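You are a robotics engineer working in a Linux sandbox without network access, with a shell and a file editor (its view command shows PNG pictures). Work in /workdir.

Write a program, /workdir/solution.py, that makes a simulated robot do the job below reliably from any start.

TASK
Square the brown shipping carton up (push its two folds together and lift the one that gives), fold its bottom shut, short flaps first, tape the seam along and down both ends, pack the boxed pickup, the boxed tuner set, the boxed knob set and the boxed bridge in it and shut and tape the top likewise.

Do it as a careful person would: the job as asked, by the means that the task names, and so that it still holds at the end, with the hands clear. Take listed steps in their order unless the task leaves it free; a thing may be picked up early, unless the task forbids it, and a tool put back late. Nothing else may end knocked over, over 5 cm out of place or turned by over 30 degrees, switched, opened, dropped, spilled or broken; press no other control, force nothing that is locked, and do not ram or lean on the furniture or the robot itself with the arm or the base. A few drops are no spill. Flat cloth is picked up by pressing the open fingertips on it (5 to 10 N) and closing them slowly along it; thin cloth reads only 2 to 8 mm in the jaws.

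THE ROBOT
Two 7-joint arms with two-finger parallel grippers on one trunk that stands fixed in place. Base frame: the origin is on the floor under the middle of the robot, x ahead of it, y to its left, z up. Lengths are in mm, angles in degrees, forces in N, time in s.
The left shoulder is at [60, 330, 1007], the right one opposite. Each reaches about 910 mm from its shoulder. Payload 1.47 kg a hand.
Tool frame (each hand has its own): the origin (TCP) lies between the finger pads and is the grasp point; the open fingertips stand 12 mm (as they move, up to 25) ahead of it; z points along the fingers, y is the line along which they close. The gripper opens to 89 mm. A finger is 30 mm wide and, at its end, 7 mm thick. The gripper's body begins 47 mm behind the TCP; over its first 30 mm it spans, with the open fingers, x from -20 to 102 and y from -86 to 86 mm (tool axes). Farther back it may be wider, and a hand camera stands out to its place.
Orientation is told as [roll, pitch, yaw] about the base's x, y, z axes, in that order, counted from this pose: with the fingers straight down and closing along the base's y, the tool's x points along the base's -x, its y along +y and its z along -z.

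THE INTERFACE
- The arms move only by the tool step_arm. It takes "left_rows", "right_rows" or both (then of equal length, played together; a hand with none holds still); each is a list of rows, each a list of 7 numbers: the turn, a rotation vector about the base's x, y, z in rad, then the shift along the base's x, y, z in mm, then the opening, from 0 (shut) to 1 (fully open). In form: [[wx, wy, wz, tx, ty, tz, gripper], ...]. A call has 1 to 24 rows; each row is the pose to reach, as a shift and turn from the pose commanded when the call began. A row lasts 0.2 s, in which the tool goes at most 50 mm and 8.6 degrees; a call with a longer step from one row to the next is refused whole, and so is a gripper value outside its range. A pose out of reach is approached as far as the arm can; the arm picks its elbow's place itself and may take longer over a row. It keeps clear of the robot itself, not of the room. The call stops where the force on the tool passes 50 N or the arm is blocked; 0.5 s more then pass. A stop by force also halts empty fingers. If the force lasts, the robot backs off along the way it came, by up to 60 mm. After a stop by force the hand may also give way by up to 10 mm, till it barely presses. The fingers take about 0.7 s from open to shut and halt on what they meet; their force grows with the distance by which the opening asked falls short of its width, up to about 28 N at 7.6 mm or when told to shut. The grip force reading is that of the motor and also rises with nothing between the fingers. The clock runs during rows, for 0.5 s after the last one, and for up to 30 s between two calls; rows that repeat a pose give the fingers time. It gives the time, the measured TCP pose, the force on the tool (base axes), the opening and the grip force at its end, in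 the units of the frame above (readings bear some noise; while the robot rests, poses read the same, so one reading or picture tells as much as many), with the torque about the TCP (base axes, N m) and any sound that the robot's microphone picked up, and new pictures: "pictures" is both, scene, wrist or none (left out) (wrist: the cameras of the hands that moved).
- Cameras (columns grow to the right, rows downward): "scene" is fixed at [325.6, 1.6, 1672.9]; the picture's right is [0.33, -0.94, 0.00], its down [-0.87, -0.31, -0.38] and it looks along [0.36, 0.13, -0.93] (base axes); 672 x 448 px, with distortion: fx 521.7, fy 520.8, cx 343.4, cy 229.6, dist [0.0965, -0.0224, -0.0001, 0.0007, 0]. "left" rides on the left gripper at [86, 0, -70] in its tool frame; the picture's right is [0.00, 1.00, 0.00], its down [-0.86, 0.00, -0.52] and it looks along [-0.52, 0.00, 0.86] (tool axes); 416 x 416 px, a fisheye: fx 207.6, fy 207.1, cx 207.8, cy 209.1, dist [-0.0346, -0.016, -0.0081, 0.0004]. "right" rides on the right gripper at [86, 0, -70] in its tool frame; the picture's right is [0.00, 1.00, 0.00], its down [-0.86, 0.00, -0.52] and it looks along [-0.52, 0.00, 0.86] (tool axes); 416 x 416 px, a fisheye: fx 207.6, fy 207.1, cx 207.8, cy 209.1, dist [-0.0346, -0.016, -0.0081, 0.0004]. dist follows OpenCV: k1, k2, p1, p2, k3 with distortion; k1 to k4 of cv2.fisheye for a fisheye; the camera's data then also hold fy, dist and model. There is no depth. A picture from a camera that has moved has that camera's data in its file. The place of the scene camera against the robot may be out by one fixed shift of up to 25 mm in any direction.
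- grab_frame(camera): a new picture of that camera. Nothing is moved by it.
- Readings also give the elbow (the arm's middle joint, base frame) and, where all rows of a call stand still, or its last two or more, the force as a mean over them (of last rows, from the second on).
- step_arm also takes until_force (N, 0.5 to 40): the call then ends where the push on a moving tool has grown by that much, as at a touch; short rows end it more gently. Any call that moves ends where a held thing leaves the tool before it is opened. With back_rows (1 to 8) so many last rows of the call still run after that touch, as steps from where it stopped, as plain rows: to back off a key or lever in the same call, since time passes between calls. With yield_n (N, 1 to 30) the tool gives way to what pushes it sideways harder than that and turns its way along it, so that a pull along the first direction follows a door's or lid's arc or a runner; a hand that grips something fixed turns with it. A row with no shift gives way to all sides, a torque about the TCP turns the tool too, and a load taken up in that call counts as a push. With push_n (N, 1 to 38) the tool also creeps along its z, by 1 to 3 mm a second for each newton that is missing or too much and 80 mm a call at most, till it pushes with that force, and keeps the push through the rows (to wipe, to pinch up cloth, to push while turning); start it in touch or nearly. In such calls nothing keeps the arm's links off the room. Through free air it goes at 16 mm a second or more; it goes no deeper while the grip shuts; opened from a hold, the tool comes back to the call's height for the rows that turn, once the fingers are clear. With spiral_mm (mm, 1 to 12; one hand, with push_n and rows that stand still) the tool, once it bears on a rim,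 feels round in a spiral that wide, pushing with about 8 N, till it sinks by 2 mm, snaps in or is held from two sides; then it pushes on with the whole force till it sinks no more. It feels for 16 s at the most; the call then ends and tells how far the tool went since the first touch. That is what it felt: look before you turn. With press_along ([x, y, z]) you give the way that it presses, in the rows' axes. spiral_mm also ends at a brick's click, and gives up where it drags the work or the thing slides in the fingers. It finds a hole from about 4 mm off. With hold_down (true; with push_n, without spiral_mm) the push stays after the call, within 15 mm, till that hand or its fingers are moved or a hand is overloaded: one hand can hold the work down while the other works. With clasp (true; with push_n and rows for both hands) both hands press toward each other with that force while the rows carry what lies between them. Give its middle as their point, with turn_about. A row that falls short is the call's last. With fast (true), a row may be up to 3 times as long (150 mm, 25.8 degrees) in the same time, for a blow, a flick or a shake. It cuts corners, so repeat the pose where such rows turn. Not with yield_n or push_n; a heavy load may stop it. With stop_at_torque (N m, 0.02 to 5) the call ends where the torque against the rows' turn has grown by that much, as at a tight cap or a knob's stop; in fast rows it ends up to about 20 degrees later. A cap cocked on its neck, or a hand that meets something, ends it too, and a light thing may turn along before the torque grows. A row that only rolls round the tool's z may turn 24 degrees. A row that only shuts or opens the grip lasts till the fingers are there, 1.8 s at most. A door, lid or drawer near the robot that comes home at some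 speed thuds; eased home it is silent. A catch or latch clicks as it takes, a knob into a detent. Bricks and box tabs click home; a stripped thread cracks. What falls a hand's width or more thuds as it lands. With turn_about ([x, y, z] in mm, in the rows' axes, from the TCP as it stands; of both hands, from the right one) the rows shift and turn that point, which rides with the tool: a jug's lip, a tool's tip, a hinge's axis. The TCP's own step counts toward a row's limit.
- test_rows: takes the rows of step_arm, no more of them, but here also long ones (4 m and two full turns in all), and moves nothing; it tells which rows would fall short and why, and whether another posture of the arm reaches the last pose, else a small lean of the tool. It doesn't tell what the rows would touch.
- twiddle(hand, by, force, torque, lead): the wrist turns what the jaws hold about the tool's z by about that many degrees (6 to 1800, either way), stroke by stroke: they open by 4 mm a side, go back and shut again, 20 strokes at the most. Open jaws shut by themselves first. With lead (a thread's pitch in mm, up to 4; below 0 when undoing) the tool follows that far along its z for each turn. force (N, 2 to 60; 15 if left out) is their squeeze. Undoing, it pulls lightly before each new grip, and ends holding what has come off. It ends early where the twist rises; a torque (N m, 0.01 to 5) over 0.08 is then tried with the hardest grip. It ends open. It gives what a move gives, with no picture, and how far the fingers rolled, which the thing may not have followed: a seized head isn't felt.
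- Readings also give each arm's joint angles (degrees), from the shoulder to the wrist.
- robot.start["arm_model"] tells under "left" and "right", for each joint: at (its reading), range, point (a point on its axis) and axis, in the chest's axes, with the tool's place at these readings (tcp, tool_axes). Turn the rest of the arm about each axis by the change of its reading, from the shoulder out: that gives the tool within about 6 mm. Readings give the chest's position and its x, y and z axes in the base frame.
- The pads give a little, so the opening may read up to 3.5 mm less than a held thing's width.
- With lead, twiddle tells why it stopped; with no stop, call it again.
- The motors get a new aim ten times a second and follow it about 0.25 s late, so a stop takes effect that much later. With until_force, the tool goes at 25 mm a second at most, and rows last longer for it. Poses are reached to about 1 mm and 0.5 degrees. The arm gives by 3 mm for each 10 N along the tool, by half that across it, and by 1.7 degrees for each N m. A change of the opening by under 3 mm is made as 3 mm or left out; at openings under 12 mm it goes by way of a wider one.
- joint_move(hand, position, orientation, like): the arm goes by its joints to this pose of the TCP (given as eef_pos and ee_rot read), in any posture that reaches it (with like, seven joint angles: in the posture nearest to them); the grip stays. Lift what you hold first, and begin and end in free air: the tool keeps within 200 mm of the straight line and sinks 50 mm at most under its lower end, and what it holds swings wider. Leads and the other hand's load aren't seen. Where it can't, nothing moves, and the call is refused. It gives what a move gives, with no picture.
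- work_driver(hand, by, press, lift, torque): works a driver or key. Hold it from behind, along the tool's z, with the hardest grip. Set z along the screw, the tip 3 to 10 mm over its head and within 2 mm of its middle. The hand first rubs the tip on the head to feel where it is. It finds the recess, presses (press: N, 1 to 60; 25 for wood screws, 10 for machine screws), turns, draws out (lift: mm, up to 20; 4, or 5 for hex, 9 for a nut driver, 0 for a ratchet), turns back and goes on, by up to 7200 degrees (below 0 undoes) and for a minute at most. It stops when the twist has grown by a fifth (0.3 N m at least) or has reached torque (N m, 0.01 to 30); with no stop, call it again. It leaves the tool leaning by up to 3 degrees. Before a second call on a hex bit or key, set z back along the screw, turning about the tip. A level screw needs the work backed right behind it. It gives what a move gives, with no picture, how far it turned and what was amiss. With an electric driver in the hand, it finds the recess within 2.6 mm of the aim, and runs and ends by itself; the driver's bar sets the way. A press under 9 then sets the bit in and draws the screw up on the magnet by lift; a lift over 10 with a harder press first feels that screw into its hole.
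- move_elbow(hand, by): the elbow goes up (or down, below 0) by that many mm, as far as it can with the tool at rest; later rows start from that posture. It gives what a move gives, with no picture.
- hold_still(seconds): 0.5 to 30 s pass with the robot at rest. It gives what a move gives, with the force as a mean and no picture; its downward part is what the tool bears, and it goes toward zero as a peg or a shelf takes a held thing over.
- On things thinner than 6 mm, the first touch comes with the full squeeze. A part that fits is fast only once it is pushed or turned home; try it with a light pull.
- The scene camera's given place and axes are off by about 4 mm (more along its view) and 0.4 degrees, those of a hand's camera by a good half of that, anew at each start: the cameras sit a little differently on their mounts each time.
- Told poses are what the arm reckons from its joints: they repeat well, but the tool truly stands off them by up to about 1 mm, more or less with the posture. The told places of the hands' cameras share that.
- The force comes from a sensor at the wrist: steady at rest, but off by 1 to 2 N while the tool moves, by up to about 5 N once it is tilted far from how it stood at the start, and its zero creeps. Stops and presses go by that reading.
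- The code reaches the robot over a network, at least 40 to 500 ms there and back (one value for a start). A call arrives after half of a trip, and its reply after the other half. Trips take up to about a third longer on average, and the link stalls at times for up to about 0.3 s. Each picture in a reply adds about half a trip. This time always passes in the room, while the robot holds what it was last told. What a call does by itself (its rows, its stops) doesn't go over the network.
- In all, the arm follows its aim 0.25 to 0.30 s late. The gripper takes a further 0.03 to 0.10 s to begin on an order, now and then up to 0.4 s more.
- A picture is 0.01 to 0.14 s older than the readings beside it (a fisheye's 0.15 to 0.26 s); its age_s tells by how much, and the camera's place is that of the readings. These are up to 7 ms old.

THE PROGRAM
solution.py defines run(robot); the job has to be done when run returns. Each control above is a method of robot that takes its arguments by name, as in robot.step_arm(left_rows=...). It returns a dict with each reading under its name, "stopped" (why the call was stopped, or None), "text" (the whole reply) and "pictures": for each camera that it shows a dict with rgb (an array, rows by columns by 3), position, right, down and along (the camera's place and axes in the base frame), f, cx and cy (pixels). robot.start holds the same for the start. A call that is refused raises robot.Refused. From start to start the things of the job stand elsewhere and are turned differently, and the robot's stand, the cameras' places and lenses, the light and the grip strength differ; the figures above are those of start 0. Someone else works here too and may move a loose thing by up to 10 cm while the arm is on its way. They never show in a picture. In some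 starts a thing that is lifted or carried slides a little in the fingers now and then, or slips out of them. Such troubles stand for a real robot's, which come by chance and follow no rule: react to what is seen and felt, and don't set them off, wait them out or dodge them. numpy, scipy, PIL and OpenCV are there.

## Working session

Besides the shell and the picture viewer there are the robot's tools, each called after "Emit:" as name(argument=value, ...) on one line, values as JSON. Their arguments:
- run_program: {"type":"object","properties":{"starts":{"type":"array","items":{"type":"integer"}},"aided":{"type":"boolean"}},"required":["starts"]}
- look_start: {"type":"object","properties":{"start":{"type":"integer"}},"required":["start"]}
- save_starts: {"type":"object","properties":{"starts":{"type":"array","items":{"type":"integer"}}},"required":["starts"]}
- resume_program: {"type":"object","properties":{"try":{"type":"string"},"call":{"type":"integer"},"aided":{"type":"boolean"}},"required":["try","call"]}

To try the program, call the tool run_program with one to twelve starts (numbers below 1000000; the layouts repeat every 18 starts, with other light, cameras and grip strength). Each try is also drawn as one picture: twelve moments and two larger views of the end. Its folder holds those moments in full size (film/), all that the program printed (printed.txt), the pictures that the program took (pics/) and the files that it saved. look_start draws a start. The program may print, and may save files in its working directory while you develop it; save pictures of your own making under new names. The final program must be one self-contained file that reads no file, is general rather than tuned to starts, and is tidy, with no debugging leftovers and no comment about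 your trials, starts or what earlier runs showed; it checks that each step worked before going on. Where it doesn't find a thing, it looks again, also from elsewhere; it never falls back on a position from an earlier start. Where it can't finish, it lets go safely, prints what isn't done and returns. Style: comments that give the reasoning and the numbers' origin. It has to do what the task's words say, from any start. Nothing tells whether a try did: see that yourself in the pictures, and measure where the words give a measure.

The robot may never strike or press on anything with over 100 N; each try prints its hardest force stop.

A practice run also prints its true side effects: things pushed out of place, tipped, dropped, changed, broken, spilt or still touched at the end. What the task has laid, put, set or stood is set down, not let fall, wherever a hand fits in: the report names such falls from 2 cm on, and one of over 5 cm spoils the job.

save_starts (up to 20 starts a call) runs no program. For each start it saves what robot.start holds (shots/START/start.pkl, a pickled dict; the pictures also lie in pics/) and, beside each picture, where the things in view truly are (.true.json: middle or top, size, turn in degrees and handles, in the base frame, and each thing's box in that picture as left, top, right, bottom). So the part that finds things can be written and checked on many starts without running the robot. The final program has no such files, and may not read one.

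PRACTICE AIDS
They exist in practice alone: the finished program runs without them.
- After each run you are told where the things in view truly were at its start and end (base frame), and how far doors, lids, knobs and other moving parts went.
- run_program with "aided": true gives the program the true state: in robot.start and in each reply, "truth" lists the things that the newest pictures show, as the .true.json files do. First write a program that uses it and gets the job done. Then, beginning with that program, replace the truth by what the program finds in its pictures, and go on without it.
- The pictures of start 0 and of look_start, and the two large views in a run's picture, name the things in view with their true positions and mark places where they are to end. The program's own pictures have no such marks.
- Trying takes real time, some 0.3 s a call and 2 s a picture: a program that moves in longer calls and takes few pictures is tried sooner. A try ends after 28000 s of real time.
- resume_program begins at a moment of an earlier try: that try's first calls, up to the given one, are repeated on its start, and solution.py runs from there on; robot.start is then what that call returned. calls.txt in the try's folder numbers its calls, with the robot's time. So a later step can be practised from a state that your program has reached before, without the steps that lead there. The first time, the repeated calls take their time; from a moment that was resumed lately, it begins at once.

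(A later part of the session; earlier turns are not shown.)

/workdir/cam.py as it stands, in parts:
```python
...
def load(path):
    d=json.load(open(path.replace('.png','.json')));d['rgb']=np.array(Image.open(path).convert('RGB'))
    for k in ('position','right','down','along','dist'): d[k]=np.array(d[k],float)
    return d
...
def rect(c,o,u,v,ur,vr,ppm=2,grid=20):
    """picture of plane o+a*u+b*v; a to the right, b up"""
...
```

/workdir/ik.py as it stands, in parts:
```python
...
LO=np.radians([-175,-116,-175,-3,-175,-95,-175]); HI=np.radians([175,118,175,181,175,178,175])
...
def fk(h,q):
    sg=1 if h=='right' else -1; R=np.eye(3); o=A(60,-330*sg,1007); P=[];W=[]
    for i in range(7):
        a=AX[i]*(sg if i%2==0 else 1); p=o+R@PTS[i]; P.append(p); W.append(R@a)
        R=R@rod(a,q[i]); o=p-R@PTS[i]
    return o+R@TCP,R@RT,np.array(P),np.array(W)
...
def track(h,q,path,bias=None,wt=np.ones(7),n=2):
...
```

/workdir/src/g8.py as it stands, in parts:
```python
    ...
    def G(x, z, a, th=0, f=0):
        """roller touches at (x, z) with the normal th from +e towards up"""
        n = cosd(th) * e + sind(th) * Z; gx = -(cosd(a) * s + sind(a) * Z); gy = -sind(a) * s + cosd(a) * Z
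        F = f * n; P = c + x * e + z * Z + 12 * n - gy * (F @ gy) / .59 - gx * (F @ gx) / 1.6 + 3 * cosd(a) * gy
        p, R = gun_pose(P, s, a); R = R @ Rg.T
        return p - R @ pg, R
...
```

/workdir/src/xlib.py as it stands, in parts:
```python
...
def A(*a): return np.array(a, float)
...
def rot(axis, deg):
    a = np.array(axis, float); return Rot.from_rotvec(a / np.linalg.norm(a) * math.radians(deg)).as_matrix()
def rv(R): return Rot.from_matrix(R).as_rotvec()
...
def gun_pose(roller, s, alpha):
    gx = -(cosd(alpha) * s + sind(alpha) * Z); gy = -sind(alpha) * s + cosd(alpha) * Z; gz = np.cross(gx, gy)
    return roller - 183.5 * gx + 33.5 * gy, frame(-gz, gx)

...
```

```bash
cd /workdir && cat tab.py | head -30; python3 tab.py; python3 - <<'E'
import pickle
st=pickle.load(open('/workdir/shots/0/start.pkl','rb')); print(list(st.keys())); print({k:v for k,v in st['pictures']['left'].items() if k!='rgb'})
E
```

```text
import json,pickle,numpy as np
for s in range(18):
    T={}
    for n in ['scene','left','right']:
        for t in json.load(open(f'shots/{s}/pics/000_{n}.true.json'))['things']: T[t['name']]=t
    d=pickle.load(open(f'shots/{s}/start.pkl','rb'))
    print('---',s,'chest',d['chest position'],'cam',np.round(d['pictures']['scene']['position']),round(d['pictures']['scene']['f']),d['pictures']['scene']['rgb'].shape, 'L',d['left_eef_pos'],d['left_ee_rot'],'R',d['right_eef_pos'],d['right_ee_rot'])
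    o=[]
    for k in ['boxed pickup','boxed tuner set','boxed knob set','boxed bridge','red tape gun']:
        if k in T:
            t=T[k];o.append(f"{k[6:10]} {[int(x) for x in t['centre']]} {[int(x) for x in t['size']]} {t['yaw']}")
    print('  ',' | '.join(o))
    t=T.get('brown shipping carton inside'); print('   inside',t and (t['top'],t['size'],t['yaw']), 'lw',T.get('brown shipping carton left wall',{}).get('pivot'),'bw',T.get('brown shipping carton back wall',{}).get('pivot'),T.get('brown shipping carton back wall',{}).get('axis'),T.get('brown shipping carton back wall',{}).get('now'))
--- 0 chest [0.0, 0.1, 1007.1] cam [ 326.    2. 1673.] 522 (448, 672, 3) L [491.5, 310.5, 1037.1] [0.0, 0.0, 0.0] R [381.9, -88.6, 1068.8] [0.1, 0.0, -0.2]
   pick [758, 323, 758] [90, 52, 36] 79.0 | tune [822, 186, 757] [100, 50, 34] -99.0 | knob [638, 279, 755] [75, 45, 30] 81.0 | brid [824, -74, 754] [88, 48, 28] 12.0 | pe g [614, -232, 769] [307, 125, 58] 0.0
   inside ([570.0, 120.0, 818.0], [198.0, 138.0], -90.0) lw [615.0, 75.0, 749.0] bw [615.0, -135.0, 749.0] [-1.0, 0.0, 0.0] 178.0
--- 1 chest [0.1, 0.1, 1007.0] cam [ 256.  122. 2033.] 605 (448, 672, 3) L [427.5, 177.3, 1068.3] [0.0, 0.0, -0.1] R [440.8, -140.1, 1062.4] [0.1, 0.0, 0.0]
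   pick [736, 195, 758] [90, 52, 36] -135.0 | tune [604, 268, 757] [100, 50, 34] -77.0 | knob [732, 52, 755] [75, 45, 30] 118.0 | brid [710, -127, 754] [88, 48, 28] -95.0 | pe g [578, -278, 769] [307, 125, 58] 1.0
   inside ([492.0, 23.0, 818.0], [198.0, 138.0], -114.0) lw [514.0, -36.0, 749.0] bw [427.0, -227.0, 749.0] [-0.91, 0.41, 0.0] 178.0
--- 2 chest [-0.0, -0.0, 1006.9] cam [ 288.   70. 1710.] 453 (448, 672, 3) L [545.6, 165.8, 978.6] [0.0, 0.0, 0.0] R [434.7, -344.8, 1002.7] [0.4, 0.1, 0.0]
   pick [536, 107, 758] [90, 52, 36] -160.0 | tune [686, 133, 757] [100, 50, 34] -130.0 | knob [726, -194, 755] [75, 45, 30] 38.0 | brid [756, -336, 754] [88, 48, 28] -128.0 | pe g [528, -424, 769] [307, 125, 58] -8.0
   inside ([432.0, -124.0, 818.0], [198.0, 138.0], -82.0) lw [482.0, -162.0, 749.0] bw [512.0, -370.0, 749.0] [-0.99, -0.14, 0.0] 178.0
--- 3 chest [0.0, 0.0, 1007.1] cam [ 204.  141. 1776.] 464 (448, 672, 3) L [491.8, 428.1, 975.1] [0.2, 0.0, -0.1] R [452.5, -93.5, 991.7] [0.0, 0.0, 0.1]
   pick [625, 246, 758] [90, 52, 36] -153.0 | tune [688, 113, 757] [100, 50, 34] 88.0 | knob [555, -67, 755] [75, 45, 30] 111.0 | brid [694, -188, 754] [88, 48, 28] -118.0 | pe g [396, -257, 769] [307, 125, 58] -4.0
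   inside ([365.0, 166.0, 818.0], [198.0, 138.0], -102.0) lw None bw [357.0, -92.0, 749.0] [-0.98, 0.2, 0.0] 178.0
--- 4 chest [-0.0, 0.0, 1007.0] cam [ 469. -169. 1705.] 414 (448, 672, 3) L [418.0, 197.0, 1014.3] [0.1, 0.1, -0.1] R [503.7, -253.3, 983.4] [-0.1, -0.1, 0.0]
   pick [758, 165, 758] [90, 52, 36] -164.0 | tune [781, -78, 757] [100, 50, 34] -122.0 | knob [564, -168, 755] [75, 45, 30] 90.0 | brid [670, -233, 754] [88, 48, 28] -12.0 | pe g [585, -388, 769] [307, 125, 58] -4.0
   inside ([613.0, 30.0, 818.0], [198.0, 138.0], 98.0) lw [563.0, 68.0, 749.0] bw [533.0, 276.0, 749.0] [0.99, 0.14, 0.0] 178.0
--- 5 chest [-0.0, 0.0, 1007.1] cam [ 314.  -82. 1683.] 427 (448, 672, 3) L [442.6, 135.0, 1023.5] [0.0, 0.0, 0.0] R [376.5, -269.2, 1081.8] [0.0, 0.0, 0.0]
   pick [675, 104, 758] [90, 52, 36] 0.0 | tune [840, -34, 757] [100, 50, 34] -145.0 | knob [818, -161, 755] [75, 45, 30] -90.0 | brid [804, -281, 754] [88, 48, 28] -61.0
   inside ([528.0, -73.0, 818.0], [198.0, 138.0], -86.0) lw [576.0, -114.0, 749.0] bw [592.0, -323.0, 749.0] [-1.0, -0.07, 0.0] 178.0
--- 6 chest [0.1, -0.1, 1007.0] cam [ 426.  -39. 1722.] 426 (448, 672, 3) L [424.9, 182.5, 1060.6] [0.0, 0.1, 0.0] R [562.7, -266.9, 981.0] [0.0, -0.1, -0.2]
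   pick [739, 90, 758] [90, 52, 36] -115.0 | tune [725, -37, 757] [100, 50, 34] 146.0 | knob [533, 135, 755] [75, 45, 30] 20.0 | brid [752, -172, 754] [88, 48, 28] 93.0 | pe g [518, -377, 769] [307, 125, 58] 5.0
   inside ([494.0, -46.0, 818.0], [198.0, 138.0], -94.0) lw [535.0, -94.0, 749.0] bw [520.0, -304.0, 749.0] [-1.0, 0.07, 0.0] 178.0
--- 7 chest [0.1, 0.1, 1007.0] cam [ 485. -199. 1685.] 507 (448, 672, 3) L [448.6, 110.9, 976.8] [0.1, 0.0, -0.1] R [506.3, -315.8, 992.7] [0.0, 0.0, 0.0]
   pick [728, 149, 758] [90, 52, 36] 144.0 | tune [787, -5, 757] [100, 50, 34] 30.0 | knob [779, -137, 755] [75, 45, 30] 73.0 | brid [783, -263, 754] [88, 48, 28] 0.0 | pe g [665, -390, 769] [307, 125, 58] 5.0
   inside ([545.0, -64.0, 818.0], [198.0, 138.0], -119.0) lw [562.0, -125.0, 749.0] bw [461.0, -309.0, 749.0] [-0.88, 0.48, 0.0] 178.0
--- 8 chest [-0.0, -0.1, 1007.0] cam [ 152.  -96. 1993.] 605 (448, 672, 3) L [412.2, 210.4, 1069.9] [0.0, 0.0, 0.0] R [450.1, -107.8, 1024.7] [0.0, 0.0, 0.0]
   pick [607, 270, 758] [90, 52, 36] 168.0 | tune [745, 176, 757] [100, 50, 34] 96.0 | knob [805, 0, 755] [75, 45, 30] -123.0 | brid [798, -123, 754] [88, 48, 28] 63.0 | pe g [564, -282, 769] [307, 125, 58] 0.0
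   inside ([520.0, 70.0, 818.0], [198.0, 138.0], -90.0) lw [565.0, 25.0, 749.0] bw [565.0, -185.0, 749.0] [-1.0, 0.0, 0.0] 178.0
--- 9 chest [0.0, 0.2, 1006.9] cam [ 373.  128. 1710.] 428 (448, 672, 3) L [425.9, 180.8, 1043.9] [0.0, 0.0, 0.0] R [440.0, -143.2, 1000.4] [0.0, 0.0, 0.0]
   pick [624, 225, 758] [90, 52, 36] -115.0 | tune [712, 43, 757] [100, 50, 34] -86.0 | knob [693, -93, 755] [75, 45, 30] 67.0 | brid [708, -205, 754] [88, 48, 28] -69.0 | pe g [505, -347, 769] [307, 125, 58] 0.0
   inside ([450.0, 33.0, 818.0], [198.0, 138.0], -104.0) lw [482.0, -21.0, 749.0] bw [433.0, -225.0, 749.0] [-0.97, 0.23, 0.0] 178.0
--- 10 chest [-0.0, 0.1, 1007.0] cam [ 395.   57. 1713.] 383 (448, 672, 3) L [443.2, 133.4, 989.6] [0.0, 0.0, 0.0] R [406.7, -221.4, 1036.1] [0.0, -0.1, -0.1]
   pick [724, 174, 758] [90, 52, 36] 34.0 | tune [726, 24, 757] [100, 50, 34] 28.0 | knob [686, -97, 755] [75, 45, 30] -83.0 | brid [721, -213, 754] [88, 48, 28] -50.0 | pe g [565, -370, 769] [307, 125, 58] 6.0
   inside ([442.0, -9.0, 818.0], [198.0, 138.0], -81.0) lw [493.0, -47.0, 749.0] bw [525.0, -254.0, 749.0] [-0.99, -0.16, 0.0] 178.0
--- 11 chest [0.1, -0.1, 1007.1] cam [ 453.   58. 1708.] 462 (448, 672, 3) L [423.6, 186.0, 1052.7] [0.0, 0.1, 0.0] R [405.1, -222.8, 1068.8] [0.0, 0.0, 0.0]
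   pick [640, 157, 758] [90, 52, 36] 39.0 | tune [772, 50, 757] [100, 50, 34] 0.0 | knob [758, -42, 755] [75, 45, 30] 152.0 | brid [770, -293, 754] [88, 48, 28] 107.0 | pe g [556, -345, 769] [307, 125, 58] -8.0
   inside ([508.0, -37.0, 818.0], [198.0, 138.0], -83.0) lw [558.0, -76.0, 749.0] bw [585.0, -284.0, 749.0] [-0.99, -0.13, 0.0] 178.0
--- 12 chest [-0.0, -0.1, 1007.0] cam [ 437.  -30. 1759.] 420 (448, 672, 3) L [477.0, 241.7, 973.3] [-0.1, 0.0, 0.1] R [441.6, -138.4, 983.7] [0.0, 0.0, 0.0]
   pick [461, 179, 758] [90, 52, 36] -64.0 | tune [742, 54, 757] [100, 50, 34] -7.0 | knob [764, 165, 755] [75, 45, 30] -137.0 | brid [778, -106, 754] [88, 48, 28] 68.0
   inside ([469.0, 3.0, 818.0], [198.0, 138.0], -91.0) lw [513.0, -43.0, 749.0] bw [509.0, -253.0, 749.0] [-1.0, 0.02, 0.0] 178.0
--- 13 chest [0.1, 0.1, 1006.9] cam [ 200.   32. 1713.] 455 (448, 672, 3) L [469.9, 255.4, 1013.5] [0.0, -0.1, 0.0] R [442.5, -135.3, 1058.0] [0.0, 0.0, 0.0]
   pick [668, 209, 758] [90, 52, 36] -90.0 | tune [670, 69, 757] [100, 50, 34] -102.0 | knob [658, -58, 755] [75, 45, 30] 115.0 | brid [736, -169, 754] [88, 48, 28] 46.0 | pe g [544, -301, 769] [307, 125, 58] -1.0
   inside ([437.0, 99.0, 818.0], [198.0, 138.0], -95.0) lw [478.0, 51.0, 749.0] bw [461.0, -159.0, 749.0] [-1.0, 0.08, 0.0] 178.0
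--- 14 chest [0.0, 0.0, 1007.0] cam [ 234. -122. 1776.] 605 (448, 672, 3) L [435.1, 309.3, 1004.8] [0.0, 0.0, 0.0] R [404.3, -534.4, 1059.2] [0.0, 0.0, -0.1]
   pick [705, 253, 758] [90, 52, 36] -5.0 | tune [712, -35, 757] [100, 50, 34] -177.0 | knob [775, 82, 755] [75, 45, 30] -47.0 | brid [749, -136, 754] [88, 48, 28] 140.0
   inside ([484.0, 194.0, 818.0], [198.0, 138.0], -114.0) lw [507.0, 135.0, 749.0] bw [423.0, -58.0, 749.0] [-0.92, 0.4, 0.0] 178.0
--- 15 chest [-0.1, 0.1, 1007.0] cam [ 438. -613. 1407.] 544 (448, 672, 3) L [434.5, 159.2, 1043.9] [0.0, 0.0, 0.0] R [422.8, -189.3, 1062.8] [0.0, -0.1, -0.1]
   pick [587, 227, 758] [90, 52, 36] -99.0 | tune [713, 159, 757] [100, 50, 34] 161.0 | knob [758, -66, 755] [75, 45, 30] 126.0 | brid [754, -226, 754] [88, 48, 28] 87.0 | pe g [550, -334, 769] [307, 125, 58] -5.0
   inside ([528.0, 37.0, 818.0], [198.0, 138.0], -96.0) lw [568.0, -13.0, 749.0] bw [544.0, -221.0, 749.0] [-0.99, 0.11, 0.0] 178.0
--- 16 chest [0.0, -0.1, 1007.1] cam [ 482.  115. 1646.] 605 (448, 672, 3) L [434.6, 157.4, 1024.6] [0.0, 0.1, -0.2] R [573.4, -329.9, 1027.9] [0.0, -0.1, 0.0]
   pick [678, 92, 758] [90, 52, 36] -100.0 | tune [801, -31, 757] [100, 50, 34] -91.0 | knob [812, -165, 755] [75, 45, 30] -103.0 | brid [777, -304, 754] [88, 48, 28] -92.0 | pe g [662, -428, 769] [307, 125, 58] -1.0
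   inside ([590.0, -99.0, 818.0], [198.0, 138.0], -94.0) lw [631.0, -147.0, 749.0] bw [617.0, -357.0, 749.0] [-1.0, 0.07, 0.0] 178.0
--- 17 chest [0.1, -0.1, 1007.1] cam [ 527.   10. 1715.] 382 (448, 672, 3) L [420.1, 193.8, 1018.4] [0.0, 0.0, -0.1] R [447.1, -122.1, 999.2] [0.1, -0.1, 0.0]
   pick [654, 246, 758] [90, 52, 36] -99.0 | tune [807, 145, 757] [100, 50, 34] -100.0 | knob [790, 12, 755] [75, 45, 30] 32.0 | brid [810, -154, 754] [88, 48, 28] 130.0 | pe g [607, -288, 769] [307, 125, 58] -1.0
   inside ([552.0, 77.0, 818.0], [198.0, 138.0], -107.0) lw [581.0, 21.0, 749.0] bw [519.0, -179.0, 749.0] [-0.95, 0.3, 0.0] 178.0
['stopped', 'text', 'time', 'left_eef_pos', 'left_ee_rot', 'left_ft_force', 'left_ft_torque', 'left_grip_width', 'left_grip_force', 'left_joint angles', 'left_elbow', 'right_eef_pos', 'right_ee_rot', 'right_ft_force', 'right_ft_torque', 'right_grip_width', 'right_grip_force', 'right_joint angles', 'right_elbow', 'chest position', 'chest axes', 'pictures', 'arm_model']
{'position': array([ 405.6,  309.3, 1106.9]), 'right': array([-5.e-04,  1.e+00,  3.e-04]), 'down': array([8.563e-01, 2.000e-04, 5.165e-01]), 'along': array([ 5.165e-01,  4.000e-04, -8.563e-01]), 'f': 207.6, 'cx': 207.8, 'cy': 209.1, 'fy': 207.1, 'dist': array([-0.0346, -0.016 , -0.0081,  0.0004]), 'model': 'fisheye', 'age_s': 0.255}
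```

```bash
cd /workdir && cat > lay.py <<'E'
import json,glob,numpy as np
def layout(s):
    T={}
    for f in glob.glob(f'/workdir/shots/{s}/pics/*.true.json'):
        for t in json.load(open(f))['things']: T[t['name']]=t
    return T
E
python3 - <<'E'
import sys; sys.path.insert(0,'/workdir')
from cam import *
W=Image.new('RGB',(6*320,3*280))
for s in range(18):
    c=load(f'/workdir/shots/{s}/pics/000_right.png')
    im=rect(c,(0,0,740),(0,-1,0),(1,0,0),(-400,560),(150,990),ppm=1/3,grid=200)
    ImageDraw.Draw(im).text((280,260),str(s),fill=(255,0,0))
    W.paste(im,(s%6*320,s//6*280))
W.save('/workdir/tmp/m.png')
E
```

```text
(no output)
```

View /workdir/tmp/m.png

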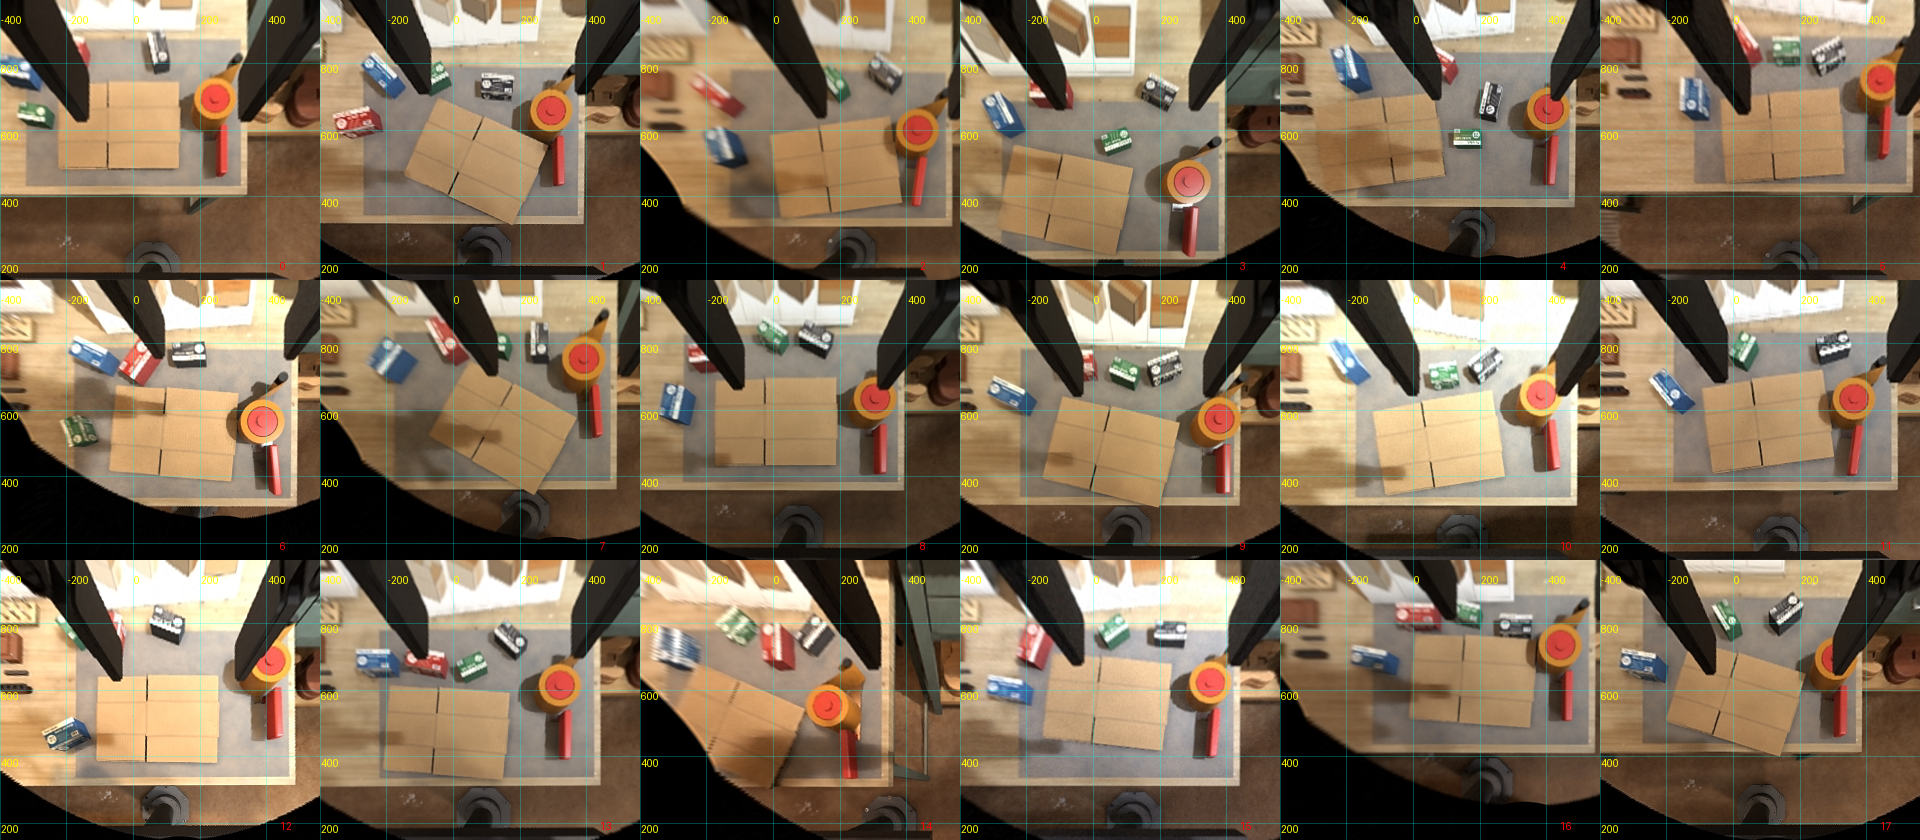

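```bash
cd /workdir && cat > reach.py <<'E'
from ik import *
def dense(way,v=25,w=6):
    out=[way[0]]
    for q,Q in way[1:]:
        p,R=out[-1]; d=rv(Q@R.T); n=max(1,math.ceil(np.linalg.norm(q-p)/v),math.ceil(math.degrees(np.linalg.norm(d))/w))
        out+=[(p+(q-p)*i/n,Rot.from_rotvec(d*i/n).as_matrix()@R) for i in range(1,n+1)]
    return out
def follow(h,q,way):
    """returns list of postures along way starting from posture q (deg)"""
    q=np.radians(q); p,R,_,_=fk(h,q); Q=[]; err=0
    for st in dense([(p,R)]+[w[:2] for w in way])[1:]:
        q=track(h,q,[st],n=1); Q.append(np.degrees(q)); err=max(err,np.linalg.norm(fk(h,q)[0]-st[0]))
    return np.array(Q),err
def margin(Q):
    m=np.minimum(Q-np.degrees(LO),np.degrees(HI)-Q); i=np.unravel_index(m.argmin(),m.shape); return m.min(),i[1]+1
if __name__=='__main__':
  for top in (920,849):
   for yaw in (-15,0,15):
    print('top',top,'yaw',yaw)
    for cy in (80,20,-40,-100):
      o=[]
      for cx in (400,440,480,520,560):
        e=rot(Z,yaw)@X; c=A(cx,cy,top); G=lambda x,z,a: gun_pose(c+x*e+z*Z,-e,a)
        Q,err=follow('right',[14,32,-8,95,99,84,65],[G(140,-50,102),G(120,10,100),G(40,12,64),G(-110,12,40),G(-120,-50,35),G(-120,-50,58)])
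        m,j=margin(Q); o.append('%4.0f j%d d%2.0f e%d'%(m,j,np.abs(np.diff(Q,axis=0)).max(),err))
      print('  cy',cy,' | '.join(o))
E
python3 reach.py
```

```text
top 920 yaw -15
  cy 80  -12 j5 d 8 e0 |   -3 j5 d 8 e0 |    6 j5 d 8 e0 |   14 j5 d 8 e0 |   20 j5 d 8 e0
  cy 20   -9 j5 d 7 e0 |    1 j5 d 7 e0 |   12 j5 d 8 e0 |   19 j4 d 8 e0 |   24 j4 d 8 e0
  cy -40   -6 j5 d 8 e0 |    2 j4 d 7 e0 |    5 j4 d 7 e0 |   10 j4 d 8 e0 |   15 j4 d 8 e0
  cy -100  -14 j4 d16 e0 |  -11 j4 d11 e0 |   -6 j4 d 8 e0 |    1 j4 d 7 e0 |    9 j4 d 7 e0
top 920 yaw 0
  cy 80    9 j4 d 7 e0 |   12 j4 d 8 e0 |   17 j4 d 8 e0 |   22 j4 d10 e0 | -108 j4 d40 e19
  cy 20   -3 j4 d 7 e0 |    2 j4 d 7 e0 |    7 j4 d 7 e0 |   14 j4 d11 e0 |   21 j4 d21 e0
  cy -40  -18 j4 d42 e30 |   -9 j4 d11 e0 |    0 j4 d 8 e0 |    9 j4 d 9 e0 |   16 j4 d18 e0
  cy -100 -950 j7 d1047 e617 |  -15 j4 d14 e0 |   -2 j4 d 9 e0 |    7 j4 d 8 e0 |   15 j4 d15 e0
top 920 yaw 15
  cy 80    5 j4 d 7 e0 |   12 j4 d 9 e0 | -118 j4 d32 e2 | -3196 j1 d2076 e1456 | -843 j4 d537 e1154
  cy 20   -2 j4 d 9 e0 |    7 j4 d 9 e0 |   15 j4 d19 e0 |   21 j4 d22 e24 | -107 j4 d105 e221
  cy -40   -3 j4 d 9 e0 |    6 j4 d 9 e0 |   14 j4 d19 e0 | -114 j4 d37 e58 | -2208 j1 d1932 e754
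  cy -100    3 j4 d 6 e0 |   10 j4 d 9 e0 |   18 j4 d17 e0 | -110 j4 d26 e17 | -104 j4 d80 e105
top 849 yaw -15
  cy 80  -12 j5 d 8 e0 |   -3 j5 d 8 e0 |    6 j5 d 8 e0 |   13 j5 d 8 e0 |   19 j5 d 8 e0
  cy 20  -13 j5 d 9 e0 |    0 j5 d 8 e0 |   11 j5 d 8 e0 |   18 j4 d 8 e0 |   23 j4 d 8 e0
  cy -40  -16 j5 d10 e0 |   -0 j4 d 9 e0 |    4 j4 d 8 e0 |   10 j4 d 8 e0 |   16 j4 d 8 e0
  cy -100  -19 j5 d16 e0 |  -12 j4 d12 e0 |   -5 j4 d 8 e0 |    3 j4 d 8 e0 |   10 j4 d 8 e0
top 849 yaw 0
  cy 80    9 j4 d 8 e0 |   12 j4 d 8 e0 |   17 j4 d 8 e0 |   22 j4 d10 e0 | -107 j4 d38 e17
  cy 20   -3 j4 d 8 e0 |    3 j4 d 8 e0 |    9 j4 d 8 e0 |   15 j4 d 9 e0 |   22 j4 d21 e0
  cy -40  -19 j4 d22 e0 |   -5 j4 d10 e0 |    3 j4 d 9 e0 |   11 j4 d 8 e0 |   18 j4 d16 e0
  cy -100 -824 j1 d651 e611 |   -8 j4 d13 e0 |    2 j4 d 8 e0 |   10 j4 d 8 e0 |   18 j4 d14 e0
top 849 yaw 15
  cy 80    7 j4 d 8 e0 |   14 j4 d 9 e0 | -116 j4 d32 e2 |   27 j4 d46 e119 | -2022 j4 d1740 e721
  cy 20    1 j4 d 8 e0 |    9 j4 d 8 e0 |   17 j4 d16 e0 |  -55 j4 d105 e189 |   -8 j4 d45 e143
  cy -40    0 j4 d 8 e0 |    9 j4 d10 e0 |   17 j4 d15 e0 | -112 j4 d50 e27 | -2296 j2 d2015 e1251
  cy -100    5 j4 d 8 e0 |   12 j4 d 9 e0 |   19 j4 d14 e0 |   27 j4 d22 e9 | -2754 j4 d2705 e1318
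```

```bash
cd /workdir; ls; ls src; cat mk.sh last.sh
```

```text
__pycache__
cam.py
ik.py
kin.py
last.sh
lay.py
mk.sh
montage.py
pics
reach.py
runs
shots
solution.py
src
start0
tab.py
tmp
e1.py
e2.py
e3.py
e4.py
e5.py
e6.py
e7.py
e8.py
f1.py
f2.py
f3.py
f4.py
f5.py
f6.py
f7.py
g1.py
g2.py
g3.py
g4.py
g5.py
g6.py
g7.py
g8.py
xlib.py
#!/bin/bash
cd /workdir; cat "$@" > solution.py; python3 -m py_compile solution.py && echo built
#!/bin/bash
ls -d /workdir/runs/*_start* | sort | tail -1
```

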